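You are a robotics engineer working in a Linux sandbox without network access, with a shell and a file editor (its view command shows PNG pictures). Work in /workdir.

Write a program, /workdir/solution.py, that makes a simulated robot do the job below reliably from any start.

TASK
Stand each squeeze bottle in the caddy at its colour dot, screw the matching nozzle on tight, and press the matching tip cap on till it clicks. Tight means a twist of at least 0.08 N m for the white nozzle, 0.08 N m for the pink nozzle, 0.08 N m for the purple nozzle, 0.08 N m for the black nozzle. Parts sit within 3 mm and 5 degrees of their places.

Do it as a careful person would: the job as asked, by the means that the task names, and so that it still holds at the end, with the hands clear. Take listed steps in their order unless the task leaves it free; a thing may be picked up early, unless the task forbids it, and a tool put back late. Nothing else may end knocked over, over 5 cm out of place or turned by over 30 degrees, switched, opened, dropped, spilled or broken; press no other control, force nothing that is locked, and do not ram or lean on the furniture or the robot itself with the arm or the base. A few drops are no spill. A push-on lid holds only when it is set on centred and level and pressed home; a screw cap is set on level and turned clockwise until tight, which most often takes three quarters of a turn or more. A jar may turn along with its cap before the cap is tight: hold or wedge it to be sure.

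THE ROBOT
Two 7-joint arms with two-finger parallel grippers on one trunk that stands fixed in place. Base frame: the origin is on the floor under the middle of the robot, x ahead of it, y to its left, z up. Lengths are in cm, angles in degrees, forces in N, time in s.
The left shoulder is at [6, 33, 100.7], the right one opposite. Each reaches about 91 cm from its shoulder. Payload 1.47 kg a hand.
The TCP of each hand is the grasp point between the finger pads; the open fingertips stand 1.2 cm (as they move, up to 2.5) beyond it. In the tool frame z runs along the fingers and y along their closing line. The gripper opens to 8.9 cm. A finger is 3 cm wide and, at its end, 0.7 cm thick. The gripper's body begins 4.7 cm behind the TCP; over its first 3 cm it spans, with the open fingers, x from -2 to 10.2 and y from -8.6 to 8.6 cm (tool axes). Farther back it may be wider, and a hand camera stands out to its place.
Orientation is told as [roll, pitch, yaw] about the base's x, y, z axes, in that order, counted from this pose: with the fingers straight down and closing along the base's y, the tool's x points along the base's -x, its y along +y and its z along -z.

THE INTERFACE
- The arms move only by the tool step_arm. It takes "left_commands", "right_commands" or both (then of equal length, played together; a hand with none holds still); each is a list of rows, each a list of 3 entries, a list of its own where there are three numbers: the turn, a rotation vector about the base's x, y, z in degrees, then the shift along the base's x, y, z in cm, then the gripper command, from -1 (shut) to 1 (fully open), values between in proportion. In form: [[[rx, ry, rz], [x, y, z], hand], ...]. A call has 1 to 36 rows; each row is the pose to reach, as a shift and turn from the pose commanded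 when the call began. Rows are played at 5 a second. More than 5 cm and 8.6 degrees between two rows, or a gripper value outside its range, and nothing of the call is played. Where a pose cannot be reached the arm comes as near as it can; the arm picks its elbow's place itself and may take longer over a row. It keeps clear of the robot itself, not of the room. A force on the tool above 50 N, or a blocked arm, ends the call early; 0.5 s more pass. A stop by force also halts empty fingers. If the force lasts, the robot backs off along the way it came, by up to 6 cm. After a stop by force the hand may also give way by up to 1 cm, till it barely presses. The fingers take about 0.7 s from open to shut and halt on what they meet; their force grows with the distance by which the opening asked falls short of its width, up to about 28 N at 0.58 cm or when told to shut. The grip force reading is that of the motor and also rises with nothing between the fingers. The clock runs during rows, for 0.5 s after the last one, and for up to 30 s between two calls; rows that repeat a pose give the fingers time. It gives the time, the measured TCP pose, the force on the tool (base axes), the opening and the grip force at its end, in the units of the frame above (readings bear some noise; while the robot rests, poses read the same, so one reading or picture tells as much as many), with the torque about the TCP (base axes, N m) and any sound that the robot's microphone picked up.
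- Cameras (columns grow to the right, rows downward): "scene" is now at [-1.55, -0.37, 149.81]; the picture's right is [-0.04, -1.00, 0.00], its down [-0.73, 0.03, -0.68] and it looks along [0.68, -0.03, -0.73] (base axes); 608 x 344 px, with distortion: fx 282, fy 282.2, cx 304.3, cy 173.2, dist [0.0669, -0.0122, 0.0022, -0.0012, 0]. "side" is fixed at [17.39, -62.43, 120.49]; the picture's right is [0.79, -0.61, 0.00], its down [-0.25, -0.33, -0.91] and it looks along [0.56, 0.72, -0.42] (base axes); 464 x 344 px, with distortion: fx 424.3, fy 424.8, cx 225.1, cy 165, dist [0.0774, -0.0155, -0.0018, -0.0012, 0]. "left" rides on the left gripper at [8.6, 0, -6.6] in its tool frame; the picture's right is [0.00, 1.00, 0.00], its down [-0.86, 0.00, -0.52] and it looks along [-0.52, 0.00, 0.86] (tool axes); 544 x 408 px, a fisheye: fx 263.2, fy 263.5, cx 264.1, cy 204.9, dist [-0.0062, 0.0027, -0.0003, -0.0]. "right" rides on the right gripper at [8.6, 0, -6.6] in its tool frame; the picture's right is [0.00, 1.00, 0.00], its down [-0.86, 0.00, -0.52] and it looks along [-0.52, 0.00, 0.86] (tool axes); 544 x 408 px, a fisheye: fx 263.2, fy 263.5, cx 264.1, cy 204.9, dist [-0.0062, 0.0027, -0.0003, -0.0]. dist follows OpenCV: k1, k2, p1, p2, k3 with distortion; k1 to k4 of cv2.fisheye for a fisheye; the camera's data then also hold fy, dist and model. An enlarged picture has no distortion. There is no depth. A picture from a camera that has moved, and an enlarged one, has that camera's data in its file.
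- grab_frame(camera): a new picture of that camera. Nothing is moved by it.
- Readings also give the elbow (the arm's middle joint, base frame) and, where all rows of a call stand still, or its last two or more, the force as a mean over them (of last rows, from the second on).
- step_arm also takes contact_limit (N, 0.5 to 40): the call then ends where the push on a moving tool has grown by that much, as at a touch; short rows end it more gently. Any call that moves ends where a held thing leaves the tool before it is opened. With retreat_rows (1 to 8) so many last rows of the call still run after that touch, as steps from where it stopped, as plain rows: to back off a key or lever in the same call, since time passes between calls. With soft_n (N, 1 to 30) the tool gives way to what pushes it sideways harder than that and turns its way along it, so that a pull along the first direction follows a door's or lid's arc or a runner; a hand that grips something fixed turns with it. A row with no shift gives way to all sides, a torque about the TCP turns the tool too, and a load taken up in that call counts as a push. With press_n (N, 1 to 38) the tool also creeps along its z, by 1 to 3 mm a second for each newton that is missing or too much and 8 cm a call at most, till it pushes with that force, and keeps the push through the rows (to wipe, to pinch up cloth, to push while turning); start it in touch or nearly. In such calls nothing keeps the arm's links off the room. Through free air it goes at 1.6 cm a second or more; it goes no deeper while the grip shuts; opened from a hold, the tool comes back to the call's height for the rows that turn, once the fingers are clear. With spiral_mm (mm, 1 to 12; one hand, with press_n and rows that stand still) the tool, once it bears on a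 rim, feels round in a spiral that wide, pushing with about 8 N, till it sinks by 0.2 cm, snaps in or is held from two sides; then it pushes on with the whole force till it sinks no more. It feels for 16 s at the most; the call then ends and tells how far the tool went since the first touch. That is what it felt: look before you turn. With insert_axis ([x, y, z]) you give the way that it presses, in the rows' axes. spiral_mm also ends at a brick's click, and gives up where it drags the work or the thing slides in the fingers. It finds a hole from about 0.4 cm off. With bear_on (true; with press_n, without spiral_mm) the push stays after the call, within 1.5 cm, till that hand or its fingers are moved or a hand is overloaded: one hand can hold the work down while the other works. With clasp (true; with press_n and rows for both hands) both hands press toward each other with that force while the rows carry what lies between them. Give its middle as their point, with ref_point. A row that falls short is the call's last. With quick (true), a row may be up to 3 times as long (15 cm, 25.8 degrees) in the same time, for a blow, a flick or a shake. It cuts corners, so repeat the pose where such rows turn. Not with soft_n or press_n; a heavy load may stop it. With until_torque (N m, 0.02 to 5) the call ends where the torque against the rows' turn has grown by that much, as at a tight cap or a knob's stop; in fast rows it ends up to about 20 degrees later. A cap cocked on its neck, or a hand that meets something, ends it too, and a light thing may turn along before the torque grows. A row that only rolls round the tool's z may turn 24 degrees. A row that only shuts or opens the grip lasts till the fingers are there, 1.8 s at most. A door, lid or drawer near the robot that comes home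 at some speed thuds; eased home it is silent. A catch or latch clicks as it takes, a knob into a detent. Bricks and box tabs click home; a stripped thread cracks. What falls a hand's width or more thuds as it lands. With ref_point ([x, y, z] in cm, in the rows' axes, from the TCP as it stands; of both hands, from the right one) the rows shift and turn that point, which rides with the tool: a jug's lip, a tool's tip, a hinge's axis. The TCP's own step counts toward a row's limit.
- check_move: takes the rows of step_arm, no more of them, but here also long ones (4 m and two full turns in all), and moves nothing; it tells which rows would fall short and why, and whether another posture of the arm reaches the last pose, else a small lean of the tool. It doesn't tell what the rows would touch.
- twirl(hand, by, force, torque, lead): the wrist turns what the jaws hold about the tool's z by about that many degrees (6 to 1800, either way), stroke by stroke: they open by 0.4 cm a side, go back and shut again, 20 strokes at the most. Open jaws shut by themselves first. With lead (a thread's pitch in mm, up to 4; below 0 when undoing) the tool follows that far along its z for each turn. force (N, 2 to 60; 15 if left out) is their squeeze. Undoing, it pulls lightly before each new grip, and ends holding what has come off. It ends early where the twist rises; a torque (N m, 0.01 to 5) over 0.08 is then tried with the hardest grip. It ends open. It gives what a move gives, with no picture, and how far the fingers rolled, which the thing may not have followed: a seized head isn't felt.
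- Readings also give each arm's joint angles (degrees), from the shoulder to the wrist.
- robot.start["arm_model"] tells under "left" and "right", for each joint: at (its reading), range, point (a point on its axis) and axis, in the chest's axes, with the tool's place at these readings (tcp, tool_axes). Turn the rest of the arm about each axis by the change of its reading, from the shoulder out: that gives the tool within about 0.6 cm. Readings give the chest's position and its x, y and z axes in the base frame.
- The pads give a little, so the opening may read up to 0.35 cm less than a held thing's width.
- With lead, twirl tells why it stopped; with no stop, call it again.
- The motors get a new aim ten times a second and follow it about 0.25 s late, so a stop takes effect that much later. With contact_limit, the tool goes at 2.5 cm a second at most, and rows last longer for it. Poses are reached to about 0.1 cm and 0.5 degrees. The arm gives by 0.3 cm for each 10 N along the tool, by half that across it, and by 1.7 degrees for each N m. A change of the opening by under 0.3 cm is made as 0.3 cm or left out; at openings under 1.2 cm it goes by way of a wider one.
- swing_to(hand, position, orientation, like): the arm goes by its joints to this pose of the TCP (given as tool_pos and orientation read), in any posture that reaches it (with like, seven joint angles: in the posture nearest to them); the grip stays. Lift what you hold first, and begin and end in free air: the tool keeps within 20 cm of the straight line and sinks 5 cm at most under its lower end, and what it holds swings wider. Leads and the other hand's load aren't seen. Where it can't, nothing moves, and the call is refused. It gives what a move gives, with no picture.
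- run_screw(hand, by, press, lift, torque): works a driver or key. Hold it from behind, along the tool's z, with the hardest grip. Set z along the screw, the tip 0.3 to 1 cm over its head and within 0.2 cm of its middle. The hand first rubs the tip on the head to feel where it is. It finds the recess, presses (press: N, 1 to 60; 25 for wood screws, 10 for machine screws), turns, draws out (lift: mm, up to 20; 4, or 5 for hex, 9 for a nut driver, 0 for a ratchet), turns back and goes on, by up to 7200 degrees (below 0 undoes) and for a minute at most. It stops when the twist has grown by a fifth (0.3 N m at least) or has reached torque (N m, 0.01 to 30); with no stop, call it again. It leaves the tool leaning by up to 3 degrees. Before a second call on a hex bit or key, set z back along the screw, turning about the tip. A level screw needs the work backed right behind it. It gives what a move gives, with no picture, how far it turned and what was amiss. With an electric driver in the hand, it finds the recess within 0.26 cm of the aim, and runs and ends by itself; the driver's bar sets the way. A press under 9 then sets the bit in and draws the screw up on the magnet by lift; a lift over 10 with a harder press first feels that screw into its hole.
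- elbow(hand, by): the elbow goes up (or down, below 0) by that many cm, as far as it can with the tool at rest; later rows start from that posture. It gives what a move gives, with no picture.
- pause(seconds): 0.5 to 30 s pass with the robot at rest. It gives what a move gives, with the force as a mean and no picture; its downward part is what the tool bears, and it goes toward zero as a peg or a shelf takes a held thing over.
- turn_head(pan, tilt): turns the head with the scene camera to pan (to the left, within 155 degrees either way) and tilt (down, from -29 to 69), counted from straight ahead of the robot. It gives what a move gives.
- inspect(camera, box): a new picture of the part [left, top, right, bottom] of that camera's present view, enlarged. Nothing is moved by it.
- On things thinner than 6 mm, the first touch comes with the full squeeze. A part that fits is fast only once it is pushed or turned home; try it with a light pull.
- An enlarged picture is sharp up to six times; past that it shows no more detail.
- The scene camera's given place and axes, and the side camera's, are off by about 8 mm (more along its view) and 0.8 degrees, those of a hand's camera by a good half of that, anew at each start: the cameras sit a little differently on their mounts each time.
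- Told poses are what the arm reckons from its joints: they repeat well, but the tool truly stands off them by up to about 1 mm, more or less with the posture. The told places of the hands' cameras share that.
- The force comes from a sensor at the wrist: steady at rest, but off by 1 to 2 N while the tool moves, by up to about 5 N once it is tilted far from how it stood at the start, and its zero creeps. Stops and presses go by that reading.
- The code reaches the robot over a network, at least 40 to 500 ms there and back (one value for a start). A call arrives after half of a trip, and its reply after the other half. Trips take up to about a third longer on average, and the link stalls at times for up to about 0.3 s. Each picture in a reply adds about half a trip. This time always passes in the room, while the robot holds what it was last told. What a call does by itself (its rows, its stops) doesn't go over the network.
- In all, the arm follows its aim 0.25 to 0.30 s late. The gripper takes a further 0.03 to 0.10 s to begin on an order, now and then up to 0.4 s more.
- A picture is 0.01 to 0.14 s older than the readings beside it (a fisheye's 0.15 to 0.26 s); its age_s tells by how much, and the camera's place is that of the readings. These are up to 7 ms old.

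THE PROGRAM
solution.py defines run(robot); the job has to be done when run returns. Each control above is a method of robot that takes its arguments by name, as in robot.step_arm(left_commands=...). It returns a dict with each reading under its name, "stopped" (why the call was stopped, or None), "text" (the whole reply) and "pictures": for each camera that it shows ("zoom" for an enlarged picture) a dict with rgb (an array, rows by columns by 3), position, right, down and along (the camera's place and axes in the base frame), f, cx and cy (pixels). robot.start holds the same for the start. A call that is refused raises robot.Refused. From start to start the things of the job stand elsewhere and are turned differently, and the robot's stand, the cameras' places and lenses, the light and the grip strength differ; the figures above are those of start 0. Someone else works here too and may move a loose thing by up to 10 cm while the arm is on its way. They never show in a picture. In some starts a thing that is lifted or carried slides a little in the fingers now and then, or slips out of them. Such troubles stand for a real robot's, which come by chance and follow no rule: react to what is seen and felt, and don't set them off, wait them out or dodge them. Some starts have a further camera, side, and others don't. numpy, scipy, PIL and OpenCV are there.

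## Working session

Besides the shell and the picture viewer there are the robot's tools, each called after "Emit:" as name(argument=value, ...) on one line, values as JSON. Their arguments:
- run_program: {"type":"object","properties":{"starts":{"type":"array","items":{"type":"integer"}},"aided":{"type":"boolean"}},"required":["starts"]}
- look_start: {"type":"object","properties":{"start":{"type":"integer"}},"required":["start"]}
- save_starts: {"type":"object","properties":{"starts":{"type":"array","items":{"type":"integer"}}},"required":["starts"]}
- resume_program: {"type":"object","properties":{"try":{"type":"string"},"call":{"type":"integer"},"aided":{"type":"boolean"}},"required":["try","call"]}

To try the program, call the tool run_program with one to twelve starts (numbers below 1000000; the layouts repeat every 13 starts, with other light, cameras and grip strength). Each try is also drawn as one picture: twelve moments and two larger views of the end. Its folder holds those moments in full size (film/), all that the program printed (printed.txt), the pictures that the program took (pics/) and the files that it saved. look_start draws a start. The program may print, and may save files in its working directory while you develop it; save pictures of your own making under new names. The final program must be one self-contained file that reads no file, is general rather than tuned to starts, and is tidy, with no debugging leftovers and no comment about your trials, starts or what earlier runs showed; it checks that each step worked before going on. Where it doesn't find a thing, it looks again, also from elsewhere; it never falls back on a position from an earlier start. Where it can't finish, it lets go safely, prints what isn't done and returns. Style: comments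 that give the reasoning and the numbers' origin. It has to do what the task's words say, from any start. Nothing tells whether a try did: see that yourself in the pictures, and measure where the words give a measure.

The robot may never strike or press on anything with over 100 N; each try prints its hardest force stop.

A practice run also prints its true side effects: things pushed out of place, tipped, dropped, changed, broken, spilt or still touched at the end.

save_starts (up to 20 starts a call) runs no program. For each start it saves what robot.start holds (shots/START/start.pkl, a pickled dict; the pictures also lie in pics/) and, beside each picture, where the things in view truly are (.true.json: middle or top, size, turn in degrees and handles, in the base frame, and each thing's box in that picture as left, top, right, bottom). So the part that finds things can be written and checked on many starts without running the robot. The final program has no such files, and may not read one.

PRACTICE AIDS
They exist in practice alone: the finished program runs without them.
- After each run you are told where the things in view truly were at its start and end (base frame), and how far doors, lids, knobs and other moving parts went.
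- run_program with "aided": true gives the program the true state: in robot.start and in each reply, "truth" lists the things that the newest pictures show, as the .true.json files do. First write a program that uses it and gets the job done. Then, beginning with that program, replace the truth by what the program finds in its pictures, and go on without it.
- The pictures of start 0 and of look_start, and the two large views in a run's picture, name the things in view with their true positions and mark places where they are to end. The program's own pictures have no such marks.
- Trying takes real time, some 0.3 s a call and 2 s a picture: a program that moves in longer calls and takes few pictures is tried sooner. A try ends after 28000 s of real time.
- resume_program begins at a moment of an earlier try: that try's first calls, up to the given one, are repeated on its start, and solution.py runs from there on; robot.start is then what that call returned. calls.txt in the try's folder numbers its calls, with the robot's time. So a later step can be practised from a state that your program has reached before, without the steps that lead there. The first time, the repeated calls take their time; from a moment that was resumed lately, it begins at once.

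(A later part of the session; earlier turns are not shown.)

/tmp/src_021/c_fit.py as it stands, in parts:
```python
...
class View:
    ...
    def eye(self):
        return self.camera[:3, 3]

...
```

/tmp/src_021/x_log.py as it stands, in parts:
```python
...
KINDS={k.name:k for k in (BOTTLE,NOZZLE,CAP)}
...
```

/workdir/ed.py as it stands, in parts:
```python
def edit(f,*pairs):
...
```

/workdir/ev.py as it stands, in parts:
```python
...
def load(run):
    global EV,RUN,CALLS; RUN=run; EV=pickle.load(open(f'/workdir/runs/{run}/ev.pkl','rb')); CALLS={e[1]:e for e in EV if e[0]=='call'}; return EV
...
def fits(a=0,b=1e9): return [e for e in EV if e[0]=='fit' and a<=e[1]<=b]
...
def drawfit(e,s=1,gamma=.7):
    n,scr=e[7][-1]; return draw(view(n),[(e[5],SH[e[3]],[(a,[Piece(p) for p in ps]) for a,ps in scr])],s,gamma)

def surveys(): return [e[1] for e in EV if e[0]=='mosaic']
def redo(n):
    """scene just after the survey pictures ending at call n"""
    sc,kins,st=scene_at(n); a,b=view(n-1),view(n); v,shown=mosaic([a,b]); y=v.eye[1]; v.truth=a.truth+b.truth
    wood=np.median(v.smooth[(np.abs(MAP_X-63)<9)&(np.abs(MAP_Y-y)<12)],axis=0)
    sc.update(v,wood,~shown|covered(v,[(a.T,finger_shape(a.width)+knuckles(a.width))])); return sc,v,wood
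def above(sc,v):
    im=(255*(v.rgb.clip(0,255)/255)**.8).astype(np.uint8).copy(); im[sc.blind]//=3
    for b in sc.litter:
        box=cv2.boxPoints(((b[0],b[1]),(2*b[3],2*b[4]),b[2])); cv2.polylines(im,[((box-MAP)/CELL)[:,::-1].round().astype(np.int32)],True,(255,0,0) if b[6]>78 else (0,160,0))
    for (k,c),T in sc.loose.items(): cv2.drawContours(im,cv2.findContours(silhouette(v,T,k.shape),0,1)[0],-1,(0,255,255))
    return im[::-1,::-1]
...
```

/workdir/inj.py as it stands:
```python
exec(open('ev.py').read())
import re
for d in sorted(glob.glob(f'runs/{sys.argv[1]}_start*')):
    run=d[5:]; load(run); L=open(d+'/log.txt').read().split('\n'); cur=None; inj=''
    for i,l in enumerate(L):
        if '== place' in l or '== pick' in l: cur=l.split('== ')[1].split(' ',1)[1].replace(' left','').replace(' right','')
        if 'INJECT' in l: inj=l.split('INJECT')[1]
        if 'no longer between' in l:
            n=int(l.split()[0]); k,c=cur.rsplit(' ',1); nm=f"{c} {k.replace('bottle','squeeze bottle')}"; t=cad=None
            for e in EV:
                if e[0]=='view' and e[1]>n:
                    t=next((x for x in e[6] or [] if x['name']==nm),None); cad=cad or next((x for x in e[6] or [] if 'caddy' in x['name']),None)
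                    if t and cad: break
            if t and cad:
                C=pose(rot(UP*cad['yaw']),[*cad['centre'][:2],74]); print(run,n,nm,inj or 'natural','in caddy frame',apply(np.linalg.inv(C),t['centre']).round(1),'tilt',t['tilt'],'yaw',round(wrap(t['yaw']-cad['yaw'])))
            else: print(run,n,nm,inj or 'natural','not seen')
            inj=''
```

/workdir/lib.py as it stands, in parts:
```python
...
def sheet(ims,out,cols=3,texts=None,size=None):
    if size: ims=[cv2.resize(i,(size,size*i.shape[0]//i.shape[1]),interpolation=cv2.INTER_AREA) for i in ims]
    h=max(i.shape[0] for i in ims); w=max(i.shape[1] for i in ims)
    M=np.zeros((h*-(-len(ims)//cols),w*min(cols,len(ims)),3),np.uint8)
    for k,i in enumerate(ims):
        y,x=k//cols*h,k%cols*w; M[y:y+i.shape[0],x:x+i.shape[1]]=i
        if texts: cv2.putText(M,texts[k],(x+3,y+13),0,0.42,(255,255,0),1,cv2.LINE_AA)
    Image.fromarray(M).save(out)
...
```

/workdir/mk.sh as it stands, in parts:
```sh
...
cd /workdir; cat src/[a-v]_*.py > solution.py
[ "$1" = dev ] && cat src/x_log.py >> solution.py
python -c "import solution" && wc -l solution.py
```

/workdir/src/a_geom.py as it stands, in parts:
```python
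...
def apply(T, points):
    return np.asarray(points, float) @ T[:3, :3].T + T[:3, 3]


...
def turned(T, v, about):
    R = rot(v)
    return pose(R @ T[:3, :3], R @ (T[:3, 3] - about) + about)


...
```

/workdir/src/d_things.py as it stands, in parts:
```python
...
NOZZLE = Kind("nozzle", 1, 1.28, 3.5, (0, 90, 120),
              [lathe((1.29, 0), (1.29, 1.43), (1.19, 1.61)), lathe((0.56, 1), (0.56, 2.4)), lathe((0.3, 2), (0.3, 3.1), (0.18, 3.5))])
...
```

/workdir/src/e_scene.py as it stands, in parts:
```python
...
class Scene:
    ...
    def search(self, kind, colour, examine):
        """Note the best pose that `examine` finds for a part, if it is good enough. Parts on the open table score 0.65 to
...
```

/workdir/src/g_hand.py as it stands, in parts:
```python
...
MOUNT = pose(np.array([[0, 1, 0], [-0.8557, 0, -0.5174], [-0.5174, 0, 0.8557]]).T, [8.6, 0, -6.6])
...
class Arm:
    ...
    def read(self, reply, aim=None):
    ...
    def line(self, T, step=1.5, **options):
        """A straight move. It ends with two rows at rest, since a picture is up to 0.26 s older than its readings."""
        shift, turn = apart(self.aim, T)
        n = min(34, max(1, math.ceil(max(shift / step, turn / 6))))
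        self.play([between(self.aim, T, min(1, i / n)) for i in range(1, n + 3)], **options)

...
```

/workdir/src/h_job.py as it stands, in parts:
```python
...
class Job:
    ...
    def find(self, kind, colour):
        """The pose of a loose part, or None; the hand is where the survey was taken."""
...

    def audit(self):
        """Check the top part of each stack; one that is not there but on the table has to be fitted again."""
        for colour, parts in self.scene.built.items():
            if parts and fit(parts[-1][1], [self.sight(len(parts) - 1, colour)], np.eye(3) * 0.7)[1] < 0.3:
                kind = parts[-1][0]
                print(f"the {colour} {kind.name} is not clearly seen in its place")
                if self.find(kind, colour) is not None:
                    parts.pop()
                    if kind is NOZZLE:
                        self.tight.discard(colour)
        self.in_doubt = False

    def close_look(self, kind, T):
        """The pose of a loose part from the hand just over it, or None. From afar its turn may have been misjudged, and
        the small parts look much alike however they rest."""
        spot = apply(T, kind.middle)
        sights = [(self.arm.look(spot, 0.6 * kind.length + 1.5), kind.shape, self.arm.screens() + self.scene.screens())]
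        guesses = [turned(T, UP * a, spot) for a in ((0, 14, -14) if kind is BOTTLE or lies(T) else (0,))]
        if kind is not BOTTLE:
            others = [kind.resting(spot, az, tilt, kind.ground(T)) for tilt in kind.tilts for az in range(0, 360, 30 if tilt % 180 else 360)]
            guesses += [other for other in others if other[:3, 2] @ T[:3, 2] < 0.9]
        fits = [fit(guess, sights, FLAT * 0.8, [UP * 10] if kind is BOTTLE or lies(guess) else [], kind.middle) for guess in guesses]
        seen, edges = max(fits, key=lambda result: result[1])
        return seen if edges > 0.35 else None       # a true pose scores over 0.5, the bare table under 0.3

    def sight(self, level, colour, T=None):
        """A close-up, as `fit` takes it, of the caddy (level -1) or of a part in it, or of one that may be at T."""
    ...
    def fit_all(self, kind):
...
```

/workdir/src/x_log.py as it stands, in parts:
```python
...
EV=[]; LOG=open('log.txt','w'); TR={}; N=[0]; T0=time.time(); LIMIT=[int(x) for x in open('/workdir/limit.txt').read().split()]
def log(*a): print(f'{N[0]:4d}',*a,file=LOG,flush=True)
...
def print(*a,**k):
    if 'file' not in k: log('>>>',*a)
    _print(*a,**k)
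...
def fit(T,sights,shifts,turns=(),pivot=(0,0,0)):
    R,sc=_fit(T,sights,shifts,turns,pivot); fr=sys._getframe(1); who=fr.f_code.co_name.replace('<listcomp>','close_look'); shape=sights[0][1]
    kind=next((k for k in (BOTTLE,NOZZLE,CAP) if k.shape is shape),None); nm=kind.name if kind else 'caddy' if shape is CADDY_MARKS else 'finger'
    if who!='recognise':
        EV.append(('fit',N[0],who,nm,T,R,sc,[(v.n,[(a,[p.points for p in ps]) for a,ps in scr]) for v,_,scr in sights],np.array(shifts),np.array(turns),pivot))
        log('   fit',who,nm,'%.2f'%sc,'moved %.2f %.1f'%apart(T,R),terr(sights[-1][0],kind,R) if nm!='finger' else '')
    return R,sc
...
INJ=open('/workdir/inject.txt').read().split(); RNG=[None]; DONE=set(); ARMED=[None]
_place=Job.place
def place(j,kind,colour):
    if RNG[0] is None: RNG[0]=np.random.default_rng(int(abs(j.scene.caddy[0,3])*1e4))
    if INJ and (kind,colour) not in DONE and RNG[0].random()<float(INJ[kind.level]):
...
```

```bash
cd /workdir && cat > t20.py <<'EOF'
import glob,re,numpy as np,collections
rows=[]
for f in sorted(glob.glob('runs/01[789]_*/log.txt')+glob.glob('runs/02[023]_*/log.txt')):
    k=0;touch=0
    for l in open(f):
        if '== place' in l or '== pick' in l or '== survey' in l: k=0
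        if 'INJECT e' in l: k=-99
        m=re.search(r'fit review_grip (bottle|nozzle|tip cap) ([\d.]+) moved ([\d.]+) ([\d.]+).* err (\[.*?\])',l)
        if m and k>=0: rows.append((f[5:-8],int(l.split()[0]),k,m[1],float(m[2]),float(m[3]),float(m[4]),m[5])); k+=1
for k in (0,1):
    r=[x for x in rows if x[2]%2==k]; print(k,len(r),'score pct',np.percentile([x[4] for x in r],[0,1,5,50]),'moved pct',np.percentile([x[5] for x in r],[50,90,99,100]))
    for x in r:
        if x[5]>(.33,.14)[k] or x[6]>4 or x[4]<.5: print('  ',x)
EOF
python t20.py | cut -c1-150
```

```text
0 592 score pct [0.44 0.58 0.65 0.76] moved pct [0.08  0.179 0.38  0.76 ]
   ('017_start104', 40, 0, 'bottle', 0.78, 0.38, 2.2, '[ 0.08 -0.07 -0.18]')
   ('017_start106', 806, 0, 'tip cap', 0.72, 0.17, 4.2, '[ 0.11  0.01 -0.08]')
   ('017_start109', 219, 0, 'nozzle', 0.53, 0.21, 6.4, '[0.11 0.01 0.09]')
   ('017_start111', 54, 2, 'bottle', 0.83, 0.44, 3.8, '[ 0.03 -0.11 -0.18]')
   ('017_start111', 118, 0, 'bottle', 0.79, 0.35, 2.7, '[-0.01 -0.11 -0.17]')
   ('017_start111', 517, 0, 'nozzle', 0.67, 0.33, 5.0, '[ 0.02 -0.07  0.02]')
   ('018_start115', 199, 0, 'nozzle', 0.7, 0.4, 1.9, '[-0.01  0.07 -0.34]')
   ('018_start116', 97, 0, 'bottle', 0.73, 0.38, 0.9, '[-0.05  0.01 -0.22]')
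   ('018_start116', 652, 0, 'nozzle', 0.59, 0.41, 2.5, '[-0.05  0.11  0.27]')
   ('018_start116', 834, 0, 'tip cap', 0.66, 0.22, 5.2, '[ 0.22  0.22 -0.12]')
   ('020_start130', 411, 0, 'nozzle', 0.8, 0.36, 2.6, '[-0.02  0.02  0.06]')
   ('020_start131', 165, 0, 'bottle', 0.81, 0.76, 6.5, '[-0.01  0.   -0.06]')
   ('020_start131', 405, 0, 'nozzle', 0.63, 0.09, 5.2, '[0.08 0.03 0.05]')
   ('020_start137', 206, 0, 'nozzle', 0.65, 0.09, 4.7, '[ 0.06 -0.05  0.01]')
   ('022_start1', 240, 0, 'bottle', 0.85, 0.47, 2.3, '[-0.03  0.07 -0.25]')
   ('023_start4', 998, 0, 'bottle', 0.46, 0.02, 0.2, '[-0.06 -0.07 -0.1 ]')
   ('023_start7', 606, 0, 'tip cap', 0.49, 0.3, 1.3, '[ 0.03 -0.06 -0.24]')
   ('023_start7', 1044, 0, 'bottle', 0.44, 0.08, 0.7, '[ 0.11 -0.03 -0.03]')
1 557 score pct [0.41 0.6  0.64 0.76] moved pct [0.02   0.04   0.2188 0.37  ]
   ('017_start102', 112, 1, 'bottle', 0.76, 0.37, 3.3, '[ 0.02 -0.03 -0.07]')
   ('017_start102', 237, 1, 'nozzle', 0.63, 0.34, 0.9, '[-0.07 -0.02 -0.43]')
   ('018_start115', 202, 1, 'nozzle', 0.73, 0.16, 1.9, '[-0.02  0.1  -0.21]')
   ('018_start116', 767, 1, 'tip cap', 0.76, 0.17, 4.3, '[0.23 0.13 0.1 ]')
   ('018_start116', 837, 1, 'tip cap', 0.61, 0.21, 2.5, '[0.17 0.17 0.12]')
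   ('018_start117', 109, 1, 'bottle', 0.84, 0.23, 2.0, '[ 0.03  0.05 -0.06]')
   ('018_start120', 65, 1, 'bottle', 0.82, 0.37, 3.1, '[ 0.05  0.1  -0.12]')
   ('018_start120', 153, 1, 'bottle', 0.81, 0.29, 2.8, '[-0.04  0.14 -0.14]')
   ('020_start130', 553, 1, 'nozzle', 0.6, 0.17, 2.2, '[ 0.   0.1 -0.1]')
   ('020_start131', 62, 1, 'bottle', 0.72, 0.27, 2.4, '[-0.04 -0.02 -0.09]')
   ('020_start131', 408, 1, 'nozzle', 0.69, 0.05, 5.6, '[-0.09  0.01  0.06]')
   ('020_start137', 209, 1, 'nozzle', 0.68, 0.05, 4.9, '[ 0.03 -0.01  0.07]')
   ('022_start1', 393, 1, 'nozzle', 0.69, 0.2, 1.3, '[-0.05 -0.06 -0.  ]')
   ('023_start4', 1001, 1, 'bottle', 0.45, 0.01, 0.1, '[-0.02 -0.01 -0.14]')
   ('023_start7', 1047, 1, 'bottle', 0.41, 0.04, 0.0, '[ 0.08 -0.02 -0.08]')
```

```bash
cd /workdir && cat > t21.py <<'EOF'
exec(open('ev.py').read())
ims=[];tx=[]
for d in sorted(glob.glob('runs/02[023]_start*')):
    run=d[5:]; load(run); seen=set()
    for e in fits():
        if e[2]=='audit' and e[6]<.42 and (key:=(e[3],*e[4][:2,3].round(-0).astype(int)//3)) not in seen:
            seen.add(key); ims.append(drawfit(e,1,.8)); tx.append(f'{run[2:]} {e[1]} {e[6]:.2f}')
print(len(ims)); sheet(ims[:24],'v/m.png',6,tx,size=220)
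EOF
python t21.py
```

```text
11
```

View /workdir/v/m.png

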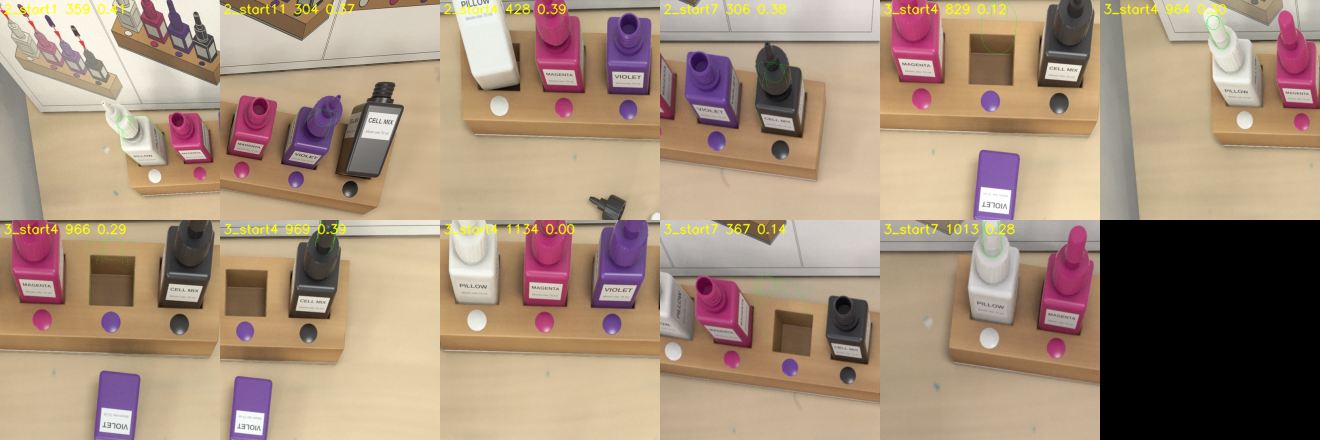

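```bash
cd /workdir && cat > t22.py <<'EOF'
import glob,re,numpy as np,collections
res=collections.defaultdict(list)
for f in sorted(glob.glob('runs/01[789]_*/log.txt')+glob.glob('runs/02[023]_*/log.txt')):
    cur=None;zs=[];prev=None;bad=False
    for l in list(open(f))+['== x']:
        if '== ' in l:
            if cur and zs and not bad: res[cur].append((f[5:-8],n0,zs))
            m=re.search(r'== place (bottle|nozzle|tip cap)',l); cur=m and m[1]; zs=[]; bad=False; n0=l.split()[0]
        if 'INJECT e' in l: bad=True
        m=re.search(r's st \w \d+ \[\s*(\S+)\s+(\S+)\s+(\S+?)\s*\]',l)
        if m and cur:
            z=float(m[3])
            if 'contact_limit' in l: zs.append(round(z-prev+{'bottle':2.9,'nozzle':1.0,'tip cap':1.75}[cur],2))
            prev=z
for k,v in res.items():
    print(k,len(v),'last',np.percentile([x[2][-1] for x in v],[0,2,10,50,90,98,100]))
    for x in v:
        if len(x[2])>1: print('   ',x[0],x[1],x[2][:12])
EOF
python t22.py | cut -c1-150
```

```text
bottle 176 last [-0.34  -0.31  -0.26  -0.18  -0.105  0.065  1.9  ]
    017_start102 135 [1.77, -0.21]
    017_start102 174 [1.89, 1.88, -0.22]
    017_start103 67 [1.95, 1.98, -0.19]
    017_start104 93 [1.91, -0.24]
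    017_start105 38 [2.08, 1.88, 1.77, 1.95, 1.9]
    017_start105 115 [1.8, 1.79, -0.23]
    017_start105 165 [1.84, 1.87, 1.81, 1.75, 1.89]
    017_start105 286 [1.8, 1.81, 1.86, 1.84, 1.79]
    017_start105 366 [1.85, -0.27]
    017_start106 87 [1.92, 1.88, -0.21]
    017_start106 139 [1.83, 1.89, 1.92, -0.17]
    017_start107 51 [2.0, -0.11]
    017_start108 109 [1.87, -0.12]
    017_start108 149 [1.91, -0.13]
    017_start109 40 [1.97, -0.2]
    017_start111 40 [1.89, -0.23]
    017_start111 108 [1.93, -0.18]
    018_start112 46 [1.92, -0.29]
    018_start115 128 [1.85, -0.24]
    018_start117 102 [1.9, -0.22]
    018_start121 114 [1.94, -0.19]
    018_start121 209 [1.91, -0.16]
    018_start122 44 [1.87, -0.23]
    018_start122 155 [1.95, -0.17]
    020_start128 132 [1.93, -0.3]
    020_start130 57 [1.77, -0.28]
    020_start130 148 [1.81, -0.28]
    020_start131 56 [1.84, -0.34]
    020_start132 51 [1.94, -0.22]
    020_start133 192 [1.97, -0.15]
    020_start134 67 [1.97, -0.17]
    020_start134 114 [1.81, -0.32]
    020_start134 146 [1.89, -0.19]
    020_start134 181 [1.78, 1.14, 1.92, -0.17]
    020_start136 50 [1.87, -0.21]
    020_start137 122 [1.86, -0.17]
    020_start140 84 [1.81, -0.3]
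    023_start5 62 [1.89, -0.29]
nozzle 162 last [-0.52   -0.25   -0.18   -0.07    0.06    0.1634  0.19  ]
    017_start109 318 [0.27, 0.17]
    018_start113 336 [0.42, 0.07]
    018_start116 516 [0.31, 0.09]
    018_start118 243 [0.57, 0.56, 0.59, 0.58, 0.63, 0.19]
    018_start118 480 [0.59, 0.37, 0.13]
    018_start121 444 [0.44, 0.13]
    018_start122 492 [0.29, 0.07]
    020_start135 483 [0.36, 0.01]
    020_start139 299 [0.54, 0.17]
    022_start1 383 [0.39, 0.05]
    022_start9 293 [0.48, 0.32, 0.51, 0.55, 0.54, 0.07]
tip cap 162 last [-0.13   -0.0756 -0.01    0.09    0.159   0.19    0.4   ]
    018_start118 739 [1.25, 0.29]
    023_start3 818 [-2.15, 0.12]
    023_start5 808 [-2.27, -0.02]
    023_start7 642 [-2.27, 0.1]
```

```bash
cd /workdir && cat > /tmp/e5.py <<'EOF'
from ed import edit
edit('src/h_job.py',
(('    def audit(self):','    def close_look('),'''    def audit(self):
        """Check the top part of each stack; one that is not there but plainly on the table has to be fitted again."""
        arm, scene, level = self.arm, self.scene, self.arm.aim
        arm.line(turned(level, [0, -8, 0], apply(level, MOUNT[:3, 3])))     # the stacks' tops are at the survey's very edge
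        unseen = [(parts[-1][0], colour) for colour, parts in scene.built.items()
                  if parts and fit(parts[-1][1], [self.sight(len(parts) - 1, colour)], np.eye(3) * 0.7)[1] < 0.3]
        arm.line(level)
        for kind, colour in unseen:
            print(f"the {colour} {kind.name} is not clearly seen in its place")
            scene.missed[kind, colour] = 0
            if self.find(kind, colour) is not None:
                scene.built[colour].pop()
                if kind is NOZZLE:
                    self.tight.discard(colour)
        self.in_doubt = False

'''))
edit('src/x_log.py',("who=fr.f_code.co_name.replace('<listcomp>','close_look')","who=(fr.f_back if fr.f_code.co_name=='<listcomp>' else fr).f_code.co_name"),
("_place=Job.place\n","_place=Job.place\nif len(INJ)>4: Job.work=lambda j:[j.fit_all(k) for k in KINDS[:int(INJ[4])]]\n"))
EOF
PYTHONPATH=. python /tmp/e5.py; echo "0.8 0 0 bmmnn 1" > inject.txt; ./mk.sh dev
```

```text
1923 solution.py
```

Emit:
run_program(starts=[0,2,6,8,10,12], aided=true)

```text
start 0: the program ran to its end; ended at 371 s after 299 calls; force stops 0; side effects: none; picture: runs/024_start0/film.png
truly, at the start (base frame, cm): bottle caddy middle [80.0, 0.0, 75.6], turned -82.0 degrees; white squeeze bottle middle [70.5, -9.7, 77.8], turned -172.0 degrees; pink squeeze bottle middle [70.6, -2.0, 77.8], turned -103.0 degrees; purple squeeze bottle middle [61.8, -23.6, 77.8], turned -7.0 degrees; black squeeze bottle middle [53.5, 14.8, 77.8], turned 90.0 degrees; white nozzle middle [71.0, -15.1, 75.7], turned 179.0 degrees; white tip cap middle [59.2, -6.5, 74.7], turned 108.0 degrees; pink nozzle middle [60.0, -11.7, 75.3], turned -81.0 degrees; pink tip cap middle [62.4, 1.7, 74.7],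 turned 167.0 degrees; purple nozzle middle [71.2, 17.2, 75.3], turned 170.0 degrees; purple tip cap middle [49.0, -23.2, 74.7], turned -96.0 degrees; black nozzle middle [62.6, 10.5, 75.3], turned 48.0 degrees; black tip cap middle [50.4, -8.1, 74.7], turned -90.0 degrees; green dosing cup middle [54.2, -29.8, 76.0], turned 180.0 degrees; green dosing cup middle [54.2, -36.4, 76.0], turned 180.0 degrees; green dosing cup middle [54.2, -43.0, 76.0], turned 180.0 degrees
truly, at the end (base frame, cm): bottle caddy middle [81.9, -8.9, 75.6], turned -82.0 degrees; white squeeze bottle middle [81.4, 0.1, 78.6], turned -172.0 degrees; pink squeeze bottle middle [82.3, -5.8, 78.6], turned -82.0 degrees; purple squeeze bottle middle [85.7, -11.7, 79.0], turned 8.0 degrees; black squeeze bottle middle [83.9, -17.7, 78.6], turned 98.0 degrees; white nozzle middle [71.0, -15.1, 75.7], turned 179.0 degrees; white tip cap middle [59.2, -6.5, 74.7], turned 108.0 degrees; pink nozzle middle [60.0, -11.7, 75.3], turned -81.0 degrees; pink tip cap middle [62.4, 1.7, 74.7], turned 167.0 degrees; purple nozzle middle [71.2, 17.2, 75.3], turned 170.0 degrees; purple tip cap middle [49.0, -23.2, 74.7], turned -96.0 degrees; black nozzle middle [62.6, 10.5, 75.3], turned 48.0 degrees; black tip cap middle [50.4, -8.1, 74.7], turned -90.0 degrees; label card middle [62.0, 43.0, 91.1], turned -90.0 degrees; green dosing cup middle [54.2, -49.6, 76.0], turned 180.0 degrees; green dosing cup middle [54.2, -43.0, 76.0], turned 180.0 degrees
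truly, parts that move: top sink unit drawer slides from 0 (shut) to 475 (open) mm: 0 at the start, 0 to 0 on the way, 0 at the end
trouble: the pink pocket is not seen in its place
INJECT n 0.97
white bottle: in place
INJECT n 0.75
trouble: the bottle is no longer between the fingers
trouble: the bottle is no longer between the fingers
pink bottle: in place
INJECT n 0.96
black bottle: in place
trouble: there is no way to take the purple bottle
trouble: no purple bottle is in sight
trouble: there is no way to take the purple bottle
trouble: no purple bottle is in sight
trouble: no purple bottle is in sight
trouble: there is no way to take the purple bottle
trouble: no purple bottle is in sight
white: NOT DONE: nozzle screwed tight, tip cap pressed on
pink: NOT DONE: nozzle screwed tight, tip cap pressed on
purple: NOT DONE: bottle stood in the caddy, nozzle screwed tight, tip cap pressed on
black: NOT DONE: nozzle screwed tight, tip cap pressed on
299 calls, 240s real, cpu 51s

start 2: the program ran to its end; ended at 420 s after 333 calls; force stops 0; side effects: none; picture: runs/024_start2/film.png
truly, at the start (base frame, cm): bottle caddy middle [78.8, 9.7, 75.6], turned -86.0 degrees; white squeeze bottle middle [55.6, -3.1, 77.8], turned -63.0 degrees; pink squeeze bottle middle [77.2, 32.7, 77.8], turned -156.0 degrees; purple squeeze bottle middle [67.5, -0.4, 77.8], turned 13.0 degrees; black squeeze bottle middle [70.7, 34.3, 77.8], turned -16.0 degrees; white nozzle middle [70.7, 16.3, 75.3], turned 86.0 degrees; white tip cap middle [63.0, 15.2, 74.7], turned -4.0 degrees; pink nozzle middle [63.1, 5.1, 75.3], turned -90.0 degrees; pink tip cap middle [56.0, 20.8, 74.7], turned -3.0 degrees; purple nozzle middle [65.9, 26.1, 75.3], turned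 -170.0 degrees; purple tip cap middle [51.9, 12.0, 74.7], turned 56.0 degrees; black nozzle middle [70.0, 8.3, 75.3], turned 16.0 degrees; black tip cap middle [52.9, 6.7, 74.7], turned -161.0 degrees; green dosing cup middle [54.2, -14.8, 76.0], turned 180.0 degrees; green dosing cup middle [54.2, -21.4, 76.0], turned 180.0 degrees; green dosing cup middle [54.2, -28.0, 76.0], turned 180.0 degrees
truly, at the end (base frame, cm): bottle caddy middle [78.8, 9.7, 75.6], turned -86.0 degrees; white squeeze bottle middle [79.0, 18.7, 78.6], turned -85.0 degrees; pink squeeze bottle middle [67.1, 15.5, 75.8], turned -34.0 degrees; purple squeeze bottle middle [79.7, 6.8, 78.6], turned 4.0 degrees; black squeeze bottle middle [80.2, 0.7, 78.6], turned -85.0 degrees; white nozzle middle [66.7, 20.2, 75.0], turned -139.0 degrees; white tip cap middle [63.0, 15.2, 74.7], turned -4.0 degrees; pink nozzle middle [63.1, 5.1, 75.3], turned -90.0 degrees; pink tip cap middle [56.0, 20.8, 74.7], turned -3.0 degrees; purple nozzle middle [65.9, 26.1, 75.3], turned -170.0 degrees; purple tip cap middle [51.9, 12.0, 74.7], turned 56.0 degrees; black nozzle middle [70.0, 8.3, 75.3], turned 16.0 degrees; black tip cap middle [52.9, 6.7, 74.7], turned -161.0 degrees; label card middle [62.0, 58.0, 91.1], turned -90.0 degrees; green dosing cup middle [54.2, -41.2, 76.0], turned 180.0 degrees; green dosing cup middle [54.2, -34.6, 76.0], turned 180.0 degrees
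truly, parts that move: top sink unit drawer slides from 0 (shut) to 475 (open) mm: 0 at the start, 0 to 0 on the way, 0 at the end
INJECT n 0.99
purple bottle: in place
black bottle: in place
INJECT m 0.62
trouble: the bottle is no longer between the fingers
INJECT b 0.01
trouble: the bottle is no longer between the fingers
white bottle: moved to where it can be taken
white bottle: in place
trouble: there is no way to take the pink bottle
trouble: there is no way to take the pink bottle
trouble: there is no way to take the pink bottle
trouble: there is no way to take the pink bottle
trouble: there is no way to take the pink bottle
trouble: there is no way to take the pink bottle
trouble: there is no way to take the pink bottle
white: NOT DONE: nozzle screwed tight, tip cap pressed on
pink: NOT DONE: bottle stood in the caddy, nozzle screwed tight, tip cap pressed on
purple: NOT DONE: nozzle screwed tight, tip cap pressed on
black: NOT DONE: nozzle screwed tight, tip cap pressed on
333 calls, 260s real, cpu 55s

start 6: the program ran to its end; ended at 1216 s after 668 calls; force stops 0; side effects: none; picture: runs/024_start6/film.png
truly, at the start (base frame, cm): bottle caddy middle [77.3, -3.1, 75.6], turned -91.0 degrees; white squeeze bottle middle [66.7, -16.2, 77.8], turned -86.0 degrees; pink squeeze bottle middle [74.3, 14.9, 77.8], turned 104.0 degrees; purple squeeze bottle middle [76.3, -24.2, 77.8], turned -115.0 degrees; black squeeze bottle middle [62.6, 15.1, 77.8], turned 136.0 degrees; white nozzle middle [66.7, -8.7, 75.3], turned 156.0 degrees; white tip cap middle [57.4, -8.0, 74.7], turned -92.0 degrees; pink nozzle middle [62.0, -22.6, 75.3], turned -98.0 degrees; pink tip cap middle [60.2, 2.9, 74.7], turned -98.0 degrees; purple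 nozzle middle [61.5, 8.0, 75.3], turned -31.0 degrees; purple tip cap middle [51.2, -17.1, 74.7], turned -146.0 degrees; black nozzle middle [69.4, 2.5, 75.3], turned 50.0 degrees; black tip cap middle [54.0, 0.0, 74.7], turned -156.0 degrees; green dosing cup middle [54.2, -29.8, 76.0], turned 180.0 degrees; green dosing cup middle [54.2, -36.4, 76.0], turned 180.0 degrees; label card middle [62.0, 43.0, 91.1], turned -90.0 degrees
truly, at the end (base frame, cm): bottle caddy middle [77.3, -3.1, 75.6], turned -91.0 degrees; white squeeze bottle middle [78.3, 5.8, 78.6], turned -90.0 degrees; pink squeeze bottle middle [79.5, -0.1, 79.0], turned 89.0 degrees; purple squeeze bottle middle [78.1, -6.2, 78.6], turned -92.0 degrees; black squeeze bottle middle [78.0, -12.1, 78.6], turned 89.0 degrees; white nozzle middle [66.7, -8.7, 75.3], turned 156.0 degrees; white tip cap middle [57.4, -8.0, 74.7], turned -92.0 degrees; pink nozzle middle [62.0, -22.6, 75.3], turned -98.0 degrees; pink tip cap middle [60.2, 2.9, 74.7], turned -98.0 degrees; purple nozzle middle [61.5, 8.0, 75.3], turned -31.0 degrees; purple tip cap middle [51.2, -17.1, 74.7], turned -146.0 degrees; black nozzle middle [69.4, 2.5, 75.3], turned 50.0 degrees; black tip cap middle [54.0, 0.0, 74.7], turned -156.0 degrees; label card middle [62.0, 43.0, 91.1], turned -90.0 degrees; green dosing cup middle [54.2, -49.6, 76.0], turned 180.0 degrees; green dosing cup middle [54.2, -43.0, 76.0], turned 180.0 degrees
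truly, parts that move: top sink unit drawer slides from 0 (shut) to 475 (open) mm: 0 at the start, 0 to 0 on the way, 0 at the end
purple bottle: in place
INJECT n 0.80
trouble: the bottle is no longer between the fingers
INJECT m 0.60
trouble: the bottle is no longer between the fingers
INJECT m 0.46
trouble: the bottle is no longer between the fingers
trouble: there is no way to take the white bottle
trouble: there is no way to take the pink bottle
trouble: there is no way to take the black bottle
white bottle: moved to where it can be taken
trouble: there is no way to take the pink bottle
trouble: the white pocket is not seen in its place
black bottle: drawn into the open
trouble: there is no way to take the pink bottle
trouble: there is no way to take the black bottle
trouble: the white pocket is not seen in its place
trouble: there is no way to take the pink bottle
black bottle: drawn into the open
trouble: there is no way to take the white bottle
white bottle: in place
trouble: there is no way to take the pink bottle
black bottle: moved to where it can be taken
black bottle: in place
trouble: there is no way to take the pink bottle
trouble: there is no way to take the pink bottle
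white: NOT DONE: nozzle screwed tight, tip cap pressed on
pink: NOT DONE: bottle stood in the caddy, nozzle screwed tight, tip cap pressed on
purple: NOT DONE: nozzle screwed tight, tip cap pressed on
black: NOT DONE: nozzle screwed tight, tip cap pressed on
668 calls, 729s real, cpu 221s

start 8: the program ran to its end; ended at 931 s after 545 calls; force stops 0; side effects: none; picture: runs/024_start8/film.png
truly, at the start (base frame, cm): bottle caddy middle [82.7, 4.0, 75.6], turned -81.0 degrees; white squeeze bottle middle [66.4, 0.3, 77.8], turned -6.0 degrees; pink squeeze bottle middle [76.9, 28.1, 77.8], turned 81.0 degrees; purple squeeze bottle middle [72.0, -14.6, 77.8], turned -129.0 degrees; black squeeze bottle middle [70.4, 26.6, 77.8], turned -29.0 degrees; white nozzle middle [71.7, 5.9, 75.3], turned 35.0 degrees; white tip cap middle [60.9, 13.3, 74.7], turned 133.0 degrees; pink nozzle middle [72.9, -5.8, 75.3], turned 82.0 degrees; pink tip cap middle [58.5, 7.1, 74.7], turned 0.0 degrees; purple nozzle middle [67.4, 17.7, 75.3], turned -23.0 degrees; purple tip cap middle [60.2, -8.2, 74.7], turned 68.0 degrees; black nozzle middle [66.4, 12.0, 75.3], turned -161.0 degrees; black tip cap middle [63.8, 5.1, 74.7], turned -10.0 degrees; green dosing cup middle [59.2, -19.8, 76.0], turned 180.0 degrees; label card middle [67.0, 53.0, 91.1], turned -90.0 degrees; green dosing cup middle [59.2, -26.4, 76.0], turned 180.0 degrees
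truly, at the end (base frame, cm): bottle caddy middle [82.4, 5.4, 75.6], turned -82.0 degrees; white squeeze bottle middle [82.0, 14.4, 78.6], turned 8.0 degrees; pink squeeze bottle middle [82.8, 8.5, 78.6], turned 8.0 degrees; purple squeeze bottle middle [83.6, 2.5, 78.6], turned -83.0 degrees; black squeeze bottle middle [84.4, -3.4, 78.6], turned -83.0 degrees; white nozzle middle [71.7, 5.9, 75.3], turned 35.0 degrees; white tip cap middle [60.9, 13.3, 74.7], turned 133.0 degrees; pink nozzle middle [72.9, -5.8, 75.3], turned 82.0 degrees; pink tip cap middle [58.5, 7.1, 74.7], turned 0.0 degrees; purple nozzle middle [67.4, 17.7, 75.3], turned -23.0 degrees; purple tip cap middle [60.2, -8.2, 74.7], turned 68.0 degrees; black nozzle middle [66.4, 12.0, 75.3], turned -161.0 degrees; black tip cap middle [63.8, 5.1, 74.7], turned -10.0 degrees; label card middle [67.0, 53.0, 91.1], turned -90.0 degrees; green dosing cup middle [59.2, -46.2, 76.0], turned 180.0 degrees; green dosing cup middle [59.2, -39.6, 76.0], turned 180.0 degrees
truly, parts that move: top sink unit drawer slides from 0 (shut) to 475 (open) mm: 0 at the start, 0 to 0 on the way, 0 at the end
INJECT b 0.01
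trouble: the bottle is no longer between the fingers
INJECT m 0.56
trouble: the bottle is no longer between the fingers
INJECT n 0.97
pink bottle: in place
INJECT b 0.08
trouble: the bottle is no longer between the fingers
trouble: the white bottle is not where it was
purple bottle: moved to where it can be taken
purple bottle: in place
trouble: there is no way to take the black bottle
white bottle: drawn into the open
black bottle: drawn into the open
trouble: there is no way to take the white bottle
trouble: there is no way to take the black bottle
white bottle: drawn into the open
black bottle: moved to where it can be taken
black bottle: in place
white bottle: moved to where it can be taken
white bottle: in place
white: NOT DONE: nozzle screwed tight, tip cap pressed on
pink: NOT DONE: nozzle screwed tight, tip cap pressed on
purple: NOT DONE: nozzle screwed tight, tip cap pressed on
black: NOT DONE: nozzle screwed tight, tip cap pressed on
545 calls, 515s real, cpu 123s

start 10: the program ran to its end; ended at 1116 s after 746 calls; force stops 0; side effects: none; picture: runs/024_start10/film.png
truly, at the start (base frame, cm): bottle caddy middle [76.9, 11.7, 75.6], turned -88.0 degrees; white squeeze bottle middle [55.0, -13.9, 77.8], turned 1.0 degrees; pink squeeze bottle middle [68.2, 25.9, 77.8], turned -50.0 degrees; purple squeeze bottle middle [70.2, -4.8, 77.8], turned 91.0 degrees; black squeeze bottle middle [55.9, 22.4, 77.8], turned -7.0 degrees; white nozzle middle [61.9, 5.4, 75.3], turned 67.0 degrees; white tip cap middle [57.0, 3.7, 74.7], turned 23.0 degrees; pink nozzle middle [62.6, -7.4, 75.3], turned -38.0 degrees; pink tip cap middle [53.4, 14.0, 74.7], turned 112.0 degrees; purple nozzle middle [62.7, 13.7, 75.3], turned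 45.0 degrees; purple tip cap middle [65.5, -13.6, 74.7], turned -132.0 degrees; black nozzle middle [68.7, 13.7, 75.3], turned 179.0 degrees; black tip cap middle [50.9, 0.6, 74.7], turned 128.0 degrees; green dosing cup middle [54.2, -19.8, 76.0], turned 180.0 degrees; green dosing cup middle [54.2, -26.4, 76.0], turned 180.0 degrees; label card middle [62.0, 53.0, 91.1], turned -90.0 degrees
truly, at the end (base frame, cm): bottle caddy middle [76.7, 11.7, 75.6], turned -87.0 degrees; white squeeze bottle middle [77.0, 20.7, 78.6], turned 93.0 degrees; pink squeeze bottle middle [77.3, 14.7, 78.6], turned -87.0 degrees; purple squeeze bottle middle [77.5, 8.7, 78.6], turned 93.0 degrees; black squeeze bottle middle [77.9, 2.7, 78.6], turned 3.0 degrees; white nozzle middle [61.9, 5.4, 75.3], turned 67.0 degrees; white tip cap middle [57.0, 3.7, 74.7], turned 23.0 degrees; pink nozzle middle [62.6, -7.4, 75.3], turned -38.0 degrees; pink tip cap middle [53.4, 14.0, 74.7], turned 112.0 degrees; purple nozzle middle [62.7, 13.7, 75.3], turned 45.0 degrees; purple tip cap middle [65.5, -13.6, 74.7], turned -132.0 degrees; black nozzle middle [68.7, 13.7, 75.3], turned 179.0 degrees; black tip cap middle [50.9, 0.6, 74.7], turned 128.0 degrees; label card middle [62.0, 53.0, 91.1], turned -90.0 degrees; green dosing cup middle [54.2, -46.2, 76.0], turned 180.0 degrees; green dosing cup middle [54.2, -39.6, 76.0], turned 180.0 degrees
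truly, parts that move: top sink unit drawer slides from 0 (shut) to 475 (open) mm: 0 at the start, 0 to 0 on the way, 0 at the end
INJECT n 0.98
purple bottle: in place
INJECT m 0.56
trouble: the bottle is no longer between the fingers
INJECT m 0.43
trouble: the bottle is no longer between the fingers
trouble: the white bottle does not go into its place
trouble: the left arm finds no clear way
trouble: there is no way to take the white bottle
trouble: there is no way to take the pink bottle
trouble: the white bottle does not go into its place
trouble: the left arm finds no clear way
pink bottle: drawn into the open
pink bottle: in place
white bottle: in place
trouble: no black bottle is in sight
trouble: there is no way to take the black bottle
black bottle: moved to where it can be taken
black bottle: in place
white: NOT DONE: nozzle screwed tight, tip cap pressed on
pink: NOT DONE: nozzle screwed tight, tip cap pressed on
purple: NOT DONE: nozzle screwed tight, tip cap pressed on
black: NOT DONE: nozzle screwed tight, tip cap pressed on
746 calls, 682s real, cpu 170s

start 12: the program ran to its end; ended at 445 s after 313 calls; force stops 0; side effects: none; picture: runs/024_start12/film.png
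truly, at the start (base frame, cm): bottle caddy middle [78.0, 5.9, 75.6], turned -96.0 degrees; white squeeze bottle middle [74.2, -10.7, 77.8], turned 171.0 degrees; pink squeeze bottle middle [65.2, 24.2, 77.8], turned 3.0 degrees; purple squeeze bottle middle [66.6, -17.1, 77.8], turned -112.0 degrees; black squeeze bottle middle [57.6, 11.3, 77.8], turned 79.0 degrees; white nozzle middle [65.6, -5.3, 75.3], turned -102.0 degrees; white tip cap middle [58.8, -7.4, 74.7], turned 52.0 degrees; pink nozzle middle [58.1, -2.0, 75.3], turned -73.0 degrees; pink tip cap middle [51.9, 10.4, 74.7], turned 53.0 degrees; purple nozzle middle [67.5, 12.4, 75.7], turned -144.0 degrees; purple tip cap middle [54.4, -10.2, 74.7], turned 63.0 degrees; black nozzle middle [64.0, 4.3, 75.3], turned 10.0 degrees; black tip cap middle [50.8, 6.8, 74.7], turned 57.0 degrees; green dosing cup middle [54.2, -24.8, 76.0], turned 180.0 degrees; green dosing cup middle [54.2, -31.4, 76.0], turned 180.0 degrees; label card middle [62.0, 48.0, 91.1], turned -90.0 degrees
truly, at the end (base frame, cm): bottle caddy middle [78.0, 5.9, 75.6], turned -96.0 degrees; white squeeze bottle middle [79.7, 14.8, 78.6], turned -6.0 degrees; pink squeeze bottle middle [79.0, 8.8, 78.6], turned -96.0 degrees; purple squeeze bottle middle [78.5, 2.8, 78.6], turned -95.0 degrees; black squeeze bottle middle [77.8, -3.1, 78.6], turned 84.0 degrees; white nozzle middle [65.6, -5.3, 75.3], turned -102.0 degrees; white tip cap middle [58.8, -7.4, 74.7], turned 52.0 degrees; pink nozzle middle [58.1, -2.0, 75.3], turned -73.0 degrees; pink tip cap middle [51.9, 10.4, 74.7], turned 53.0 degrees; purple nozzle middle [67.5, 12.4, 75.7], turned -144.0 degrees; purple tip cap middle [54.4, -10.2, 74.7], turned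 63.0 degrees; black nozzle middle [64.0, 4.3, 75.3], turned 10.0 degrees; black tip cap middle [50.8, 6.8, 74.7], turned 57.0 degrees; label card middle [62.0, 48.0, 91.1], turned -90.0 degrees; green dosing cup middle [54.2, -51.2, 76.0], turned 180.0 degrees; green dosing cup middle [54.2, -44.6, 76.0], turned 180.0 degrees
truly, parts that move: top sink unit drawer slides from 0 (shut) to 475 (open) mm: 0 at the start, 0 to 0 on the way, 0 at the end
purple bottle: in place
INJECT n 0.80
trouble: the bottle is no longer between the fingers
INJECT b 0.18
trouble: the bottle is no longer between the fingers
pink bottle: in place
white bottle: in place
trouble: no black bottle is in sight
black bottle: moved to where it can be taken
black bottle: in place
white: NOT DONE: nozzle screwed tight, tip cap pressed on
pink: NOT DONE: nozzle screwed tight, tip cap pressed on
purple: NOT DONE: nozzle screwed tight, tip cap pressed on
black: NOT DONE: nozzle screwed tight, tip cap pressed on
313 calls, 265s real, cpu 53s
```

```bash
cd /workdir; python inj.py 024; grep -h "fit fell_into" runs/024_*/log.txt | awk '{print $5}' | sort | tr '\n' ' '; python - <<'EOF'
import glob
from PIL import Image
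import numpy as np
exec(open('/workdir/ev.py').read())
ims=[];tx=[]
for run,k in (('024_start0',-1),('024_start2',-1),('024_start6',-1),('024_start6',5),('024_start8',5),('024_start10',5)):
    load(run); n=surveys()[k]; sc,v,w=redo(n); st=[e[3] for e in EV if e[0]=='state' and e[1]>=n]
    im=above(sc,v)[60:480,250:850]; ims.append(np.ascontiguousarray(im)); tx.append(f'{run} {n}')
sheet(ims,'v/m.png',3,tx,size=480)
EOF
```

```text
024_start0 135 purple squeeze bottle  n 0.75 in caddy frame [3.3 3.4 5. ] tilt 90 yaw 90
024_start0 156 pink squeeze bottle natural in caddy frame [-16.7 -22.7   3.8] tilt 0 yaw -17
024_start10 99 black squeeze bottle  m 0.56 in caddy frame [9.  2.2 5. ] tilt 70 yaw 90
024_start10 150 pink squeeze bottle  m 0.43 in caddy frame [-3.1 -2.8  7. ] tilt 0 yaw 2
024_start12 97 black squeeze bottle  n 0.80 in caddy frame [9.  2.2 5. ] tilt 70 yaw -180
024_start12 149 white squeeze bottle  b 0.18 in caddy frame [ -9.6 -12.1   1.8] tilt 90 yaw 90
024_start2 157 white squeeze bottle  m 0.62 in caddy frame [-9.   2.2  5. ] tilt 67 yaw 0
024_start2 193 pink squeeze bottle  b 0.01 in caddy frame [ -6.6 -11.3   1.8] tilt 90 yaw 52
024_start6 104 pink squeeze bottle  n 0.80 in caddy frame [-3.   2.1  5. ] tilt 60 yaw -180
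024_start6 142 black squeeze bottle  m 0.60 in caddy frame [9.1 2.3 5. ] tilt 66 yaw -180
024_start6 182 white squeeze bottle  m 0.46 in caddy frame [-8.9  2.2  5. ] tilt 71 yaw 0
024_start8 69 purple squeeze bottle  b 0.01 in caddy frame [ 2.4 -7.9  1.8] tilt 90 yaw -26
024_start8 118 white squeeze bottle  m 0.56 in caddy frame [-9.   2.1  5. ] tilt 70 yaw 90
024_start8 204 black squeeze bottle  b 0.08 in caddy frame [ 8.8 -6.   3.7] tilt 49 yaw 0
0.09 0.16 0.20 0.21 0.22 0.24 0.24 0.24 0.25 0.25 0.26 0.27 0.28 0.73 0.75 0.77 0.79 0.82 
```

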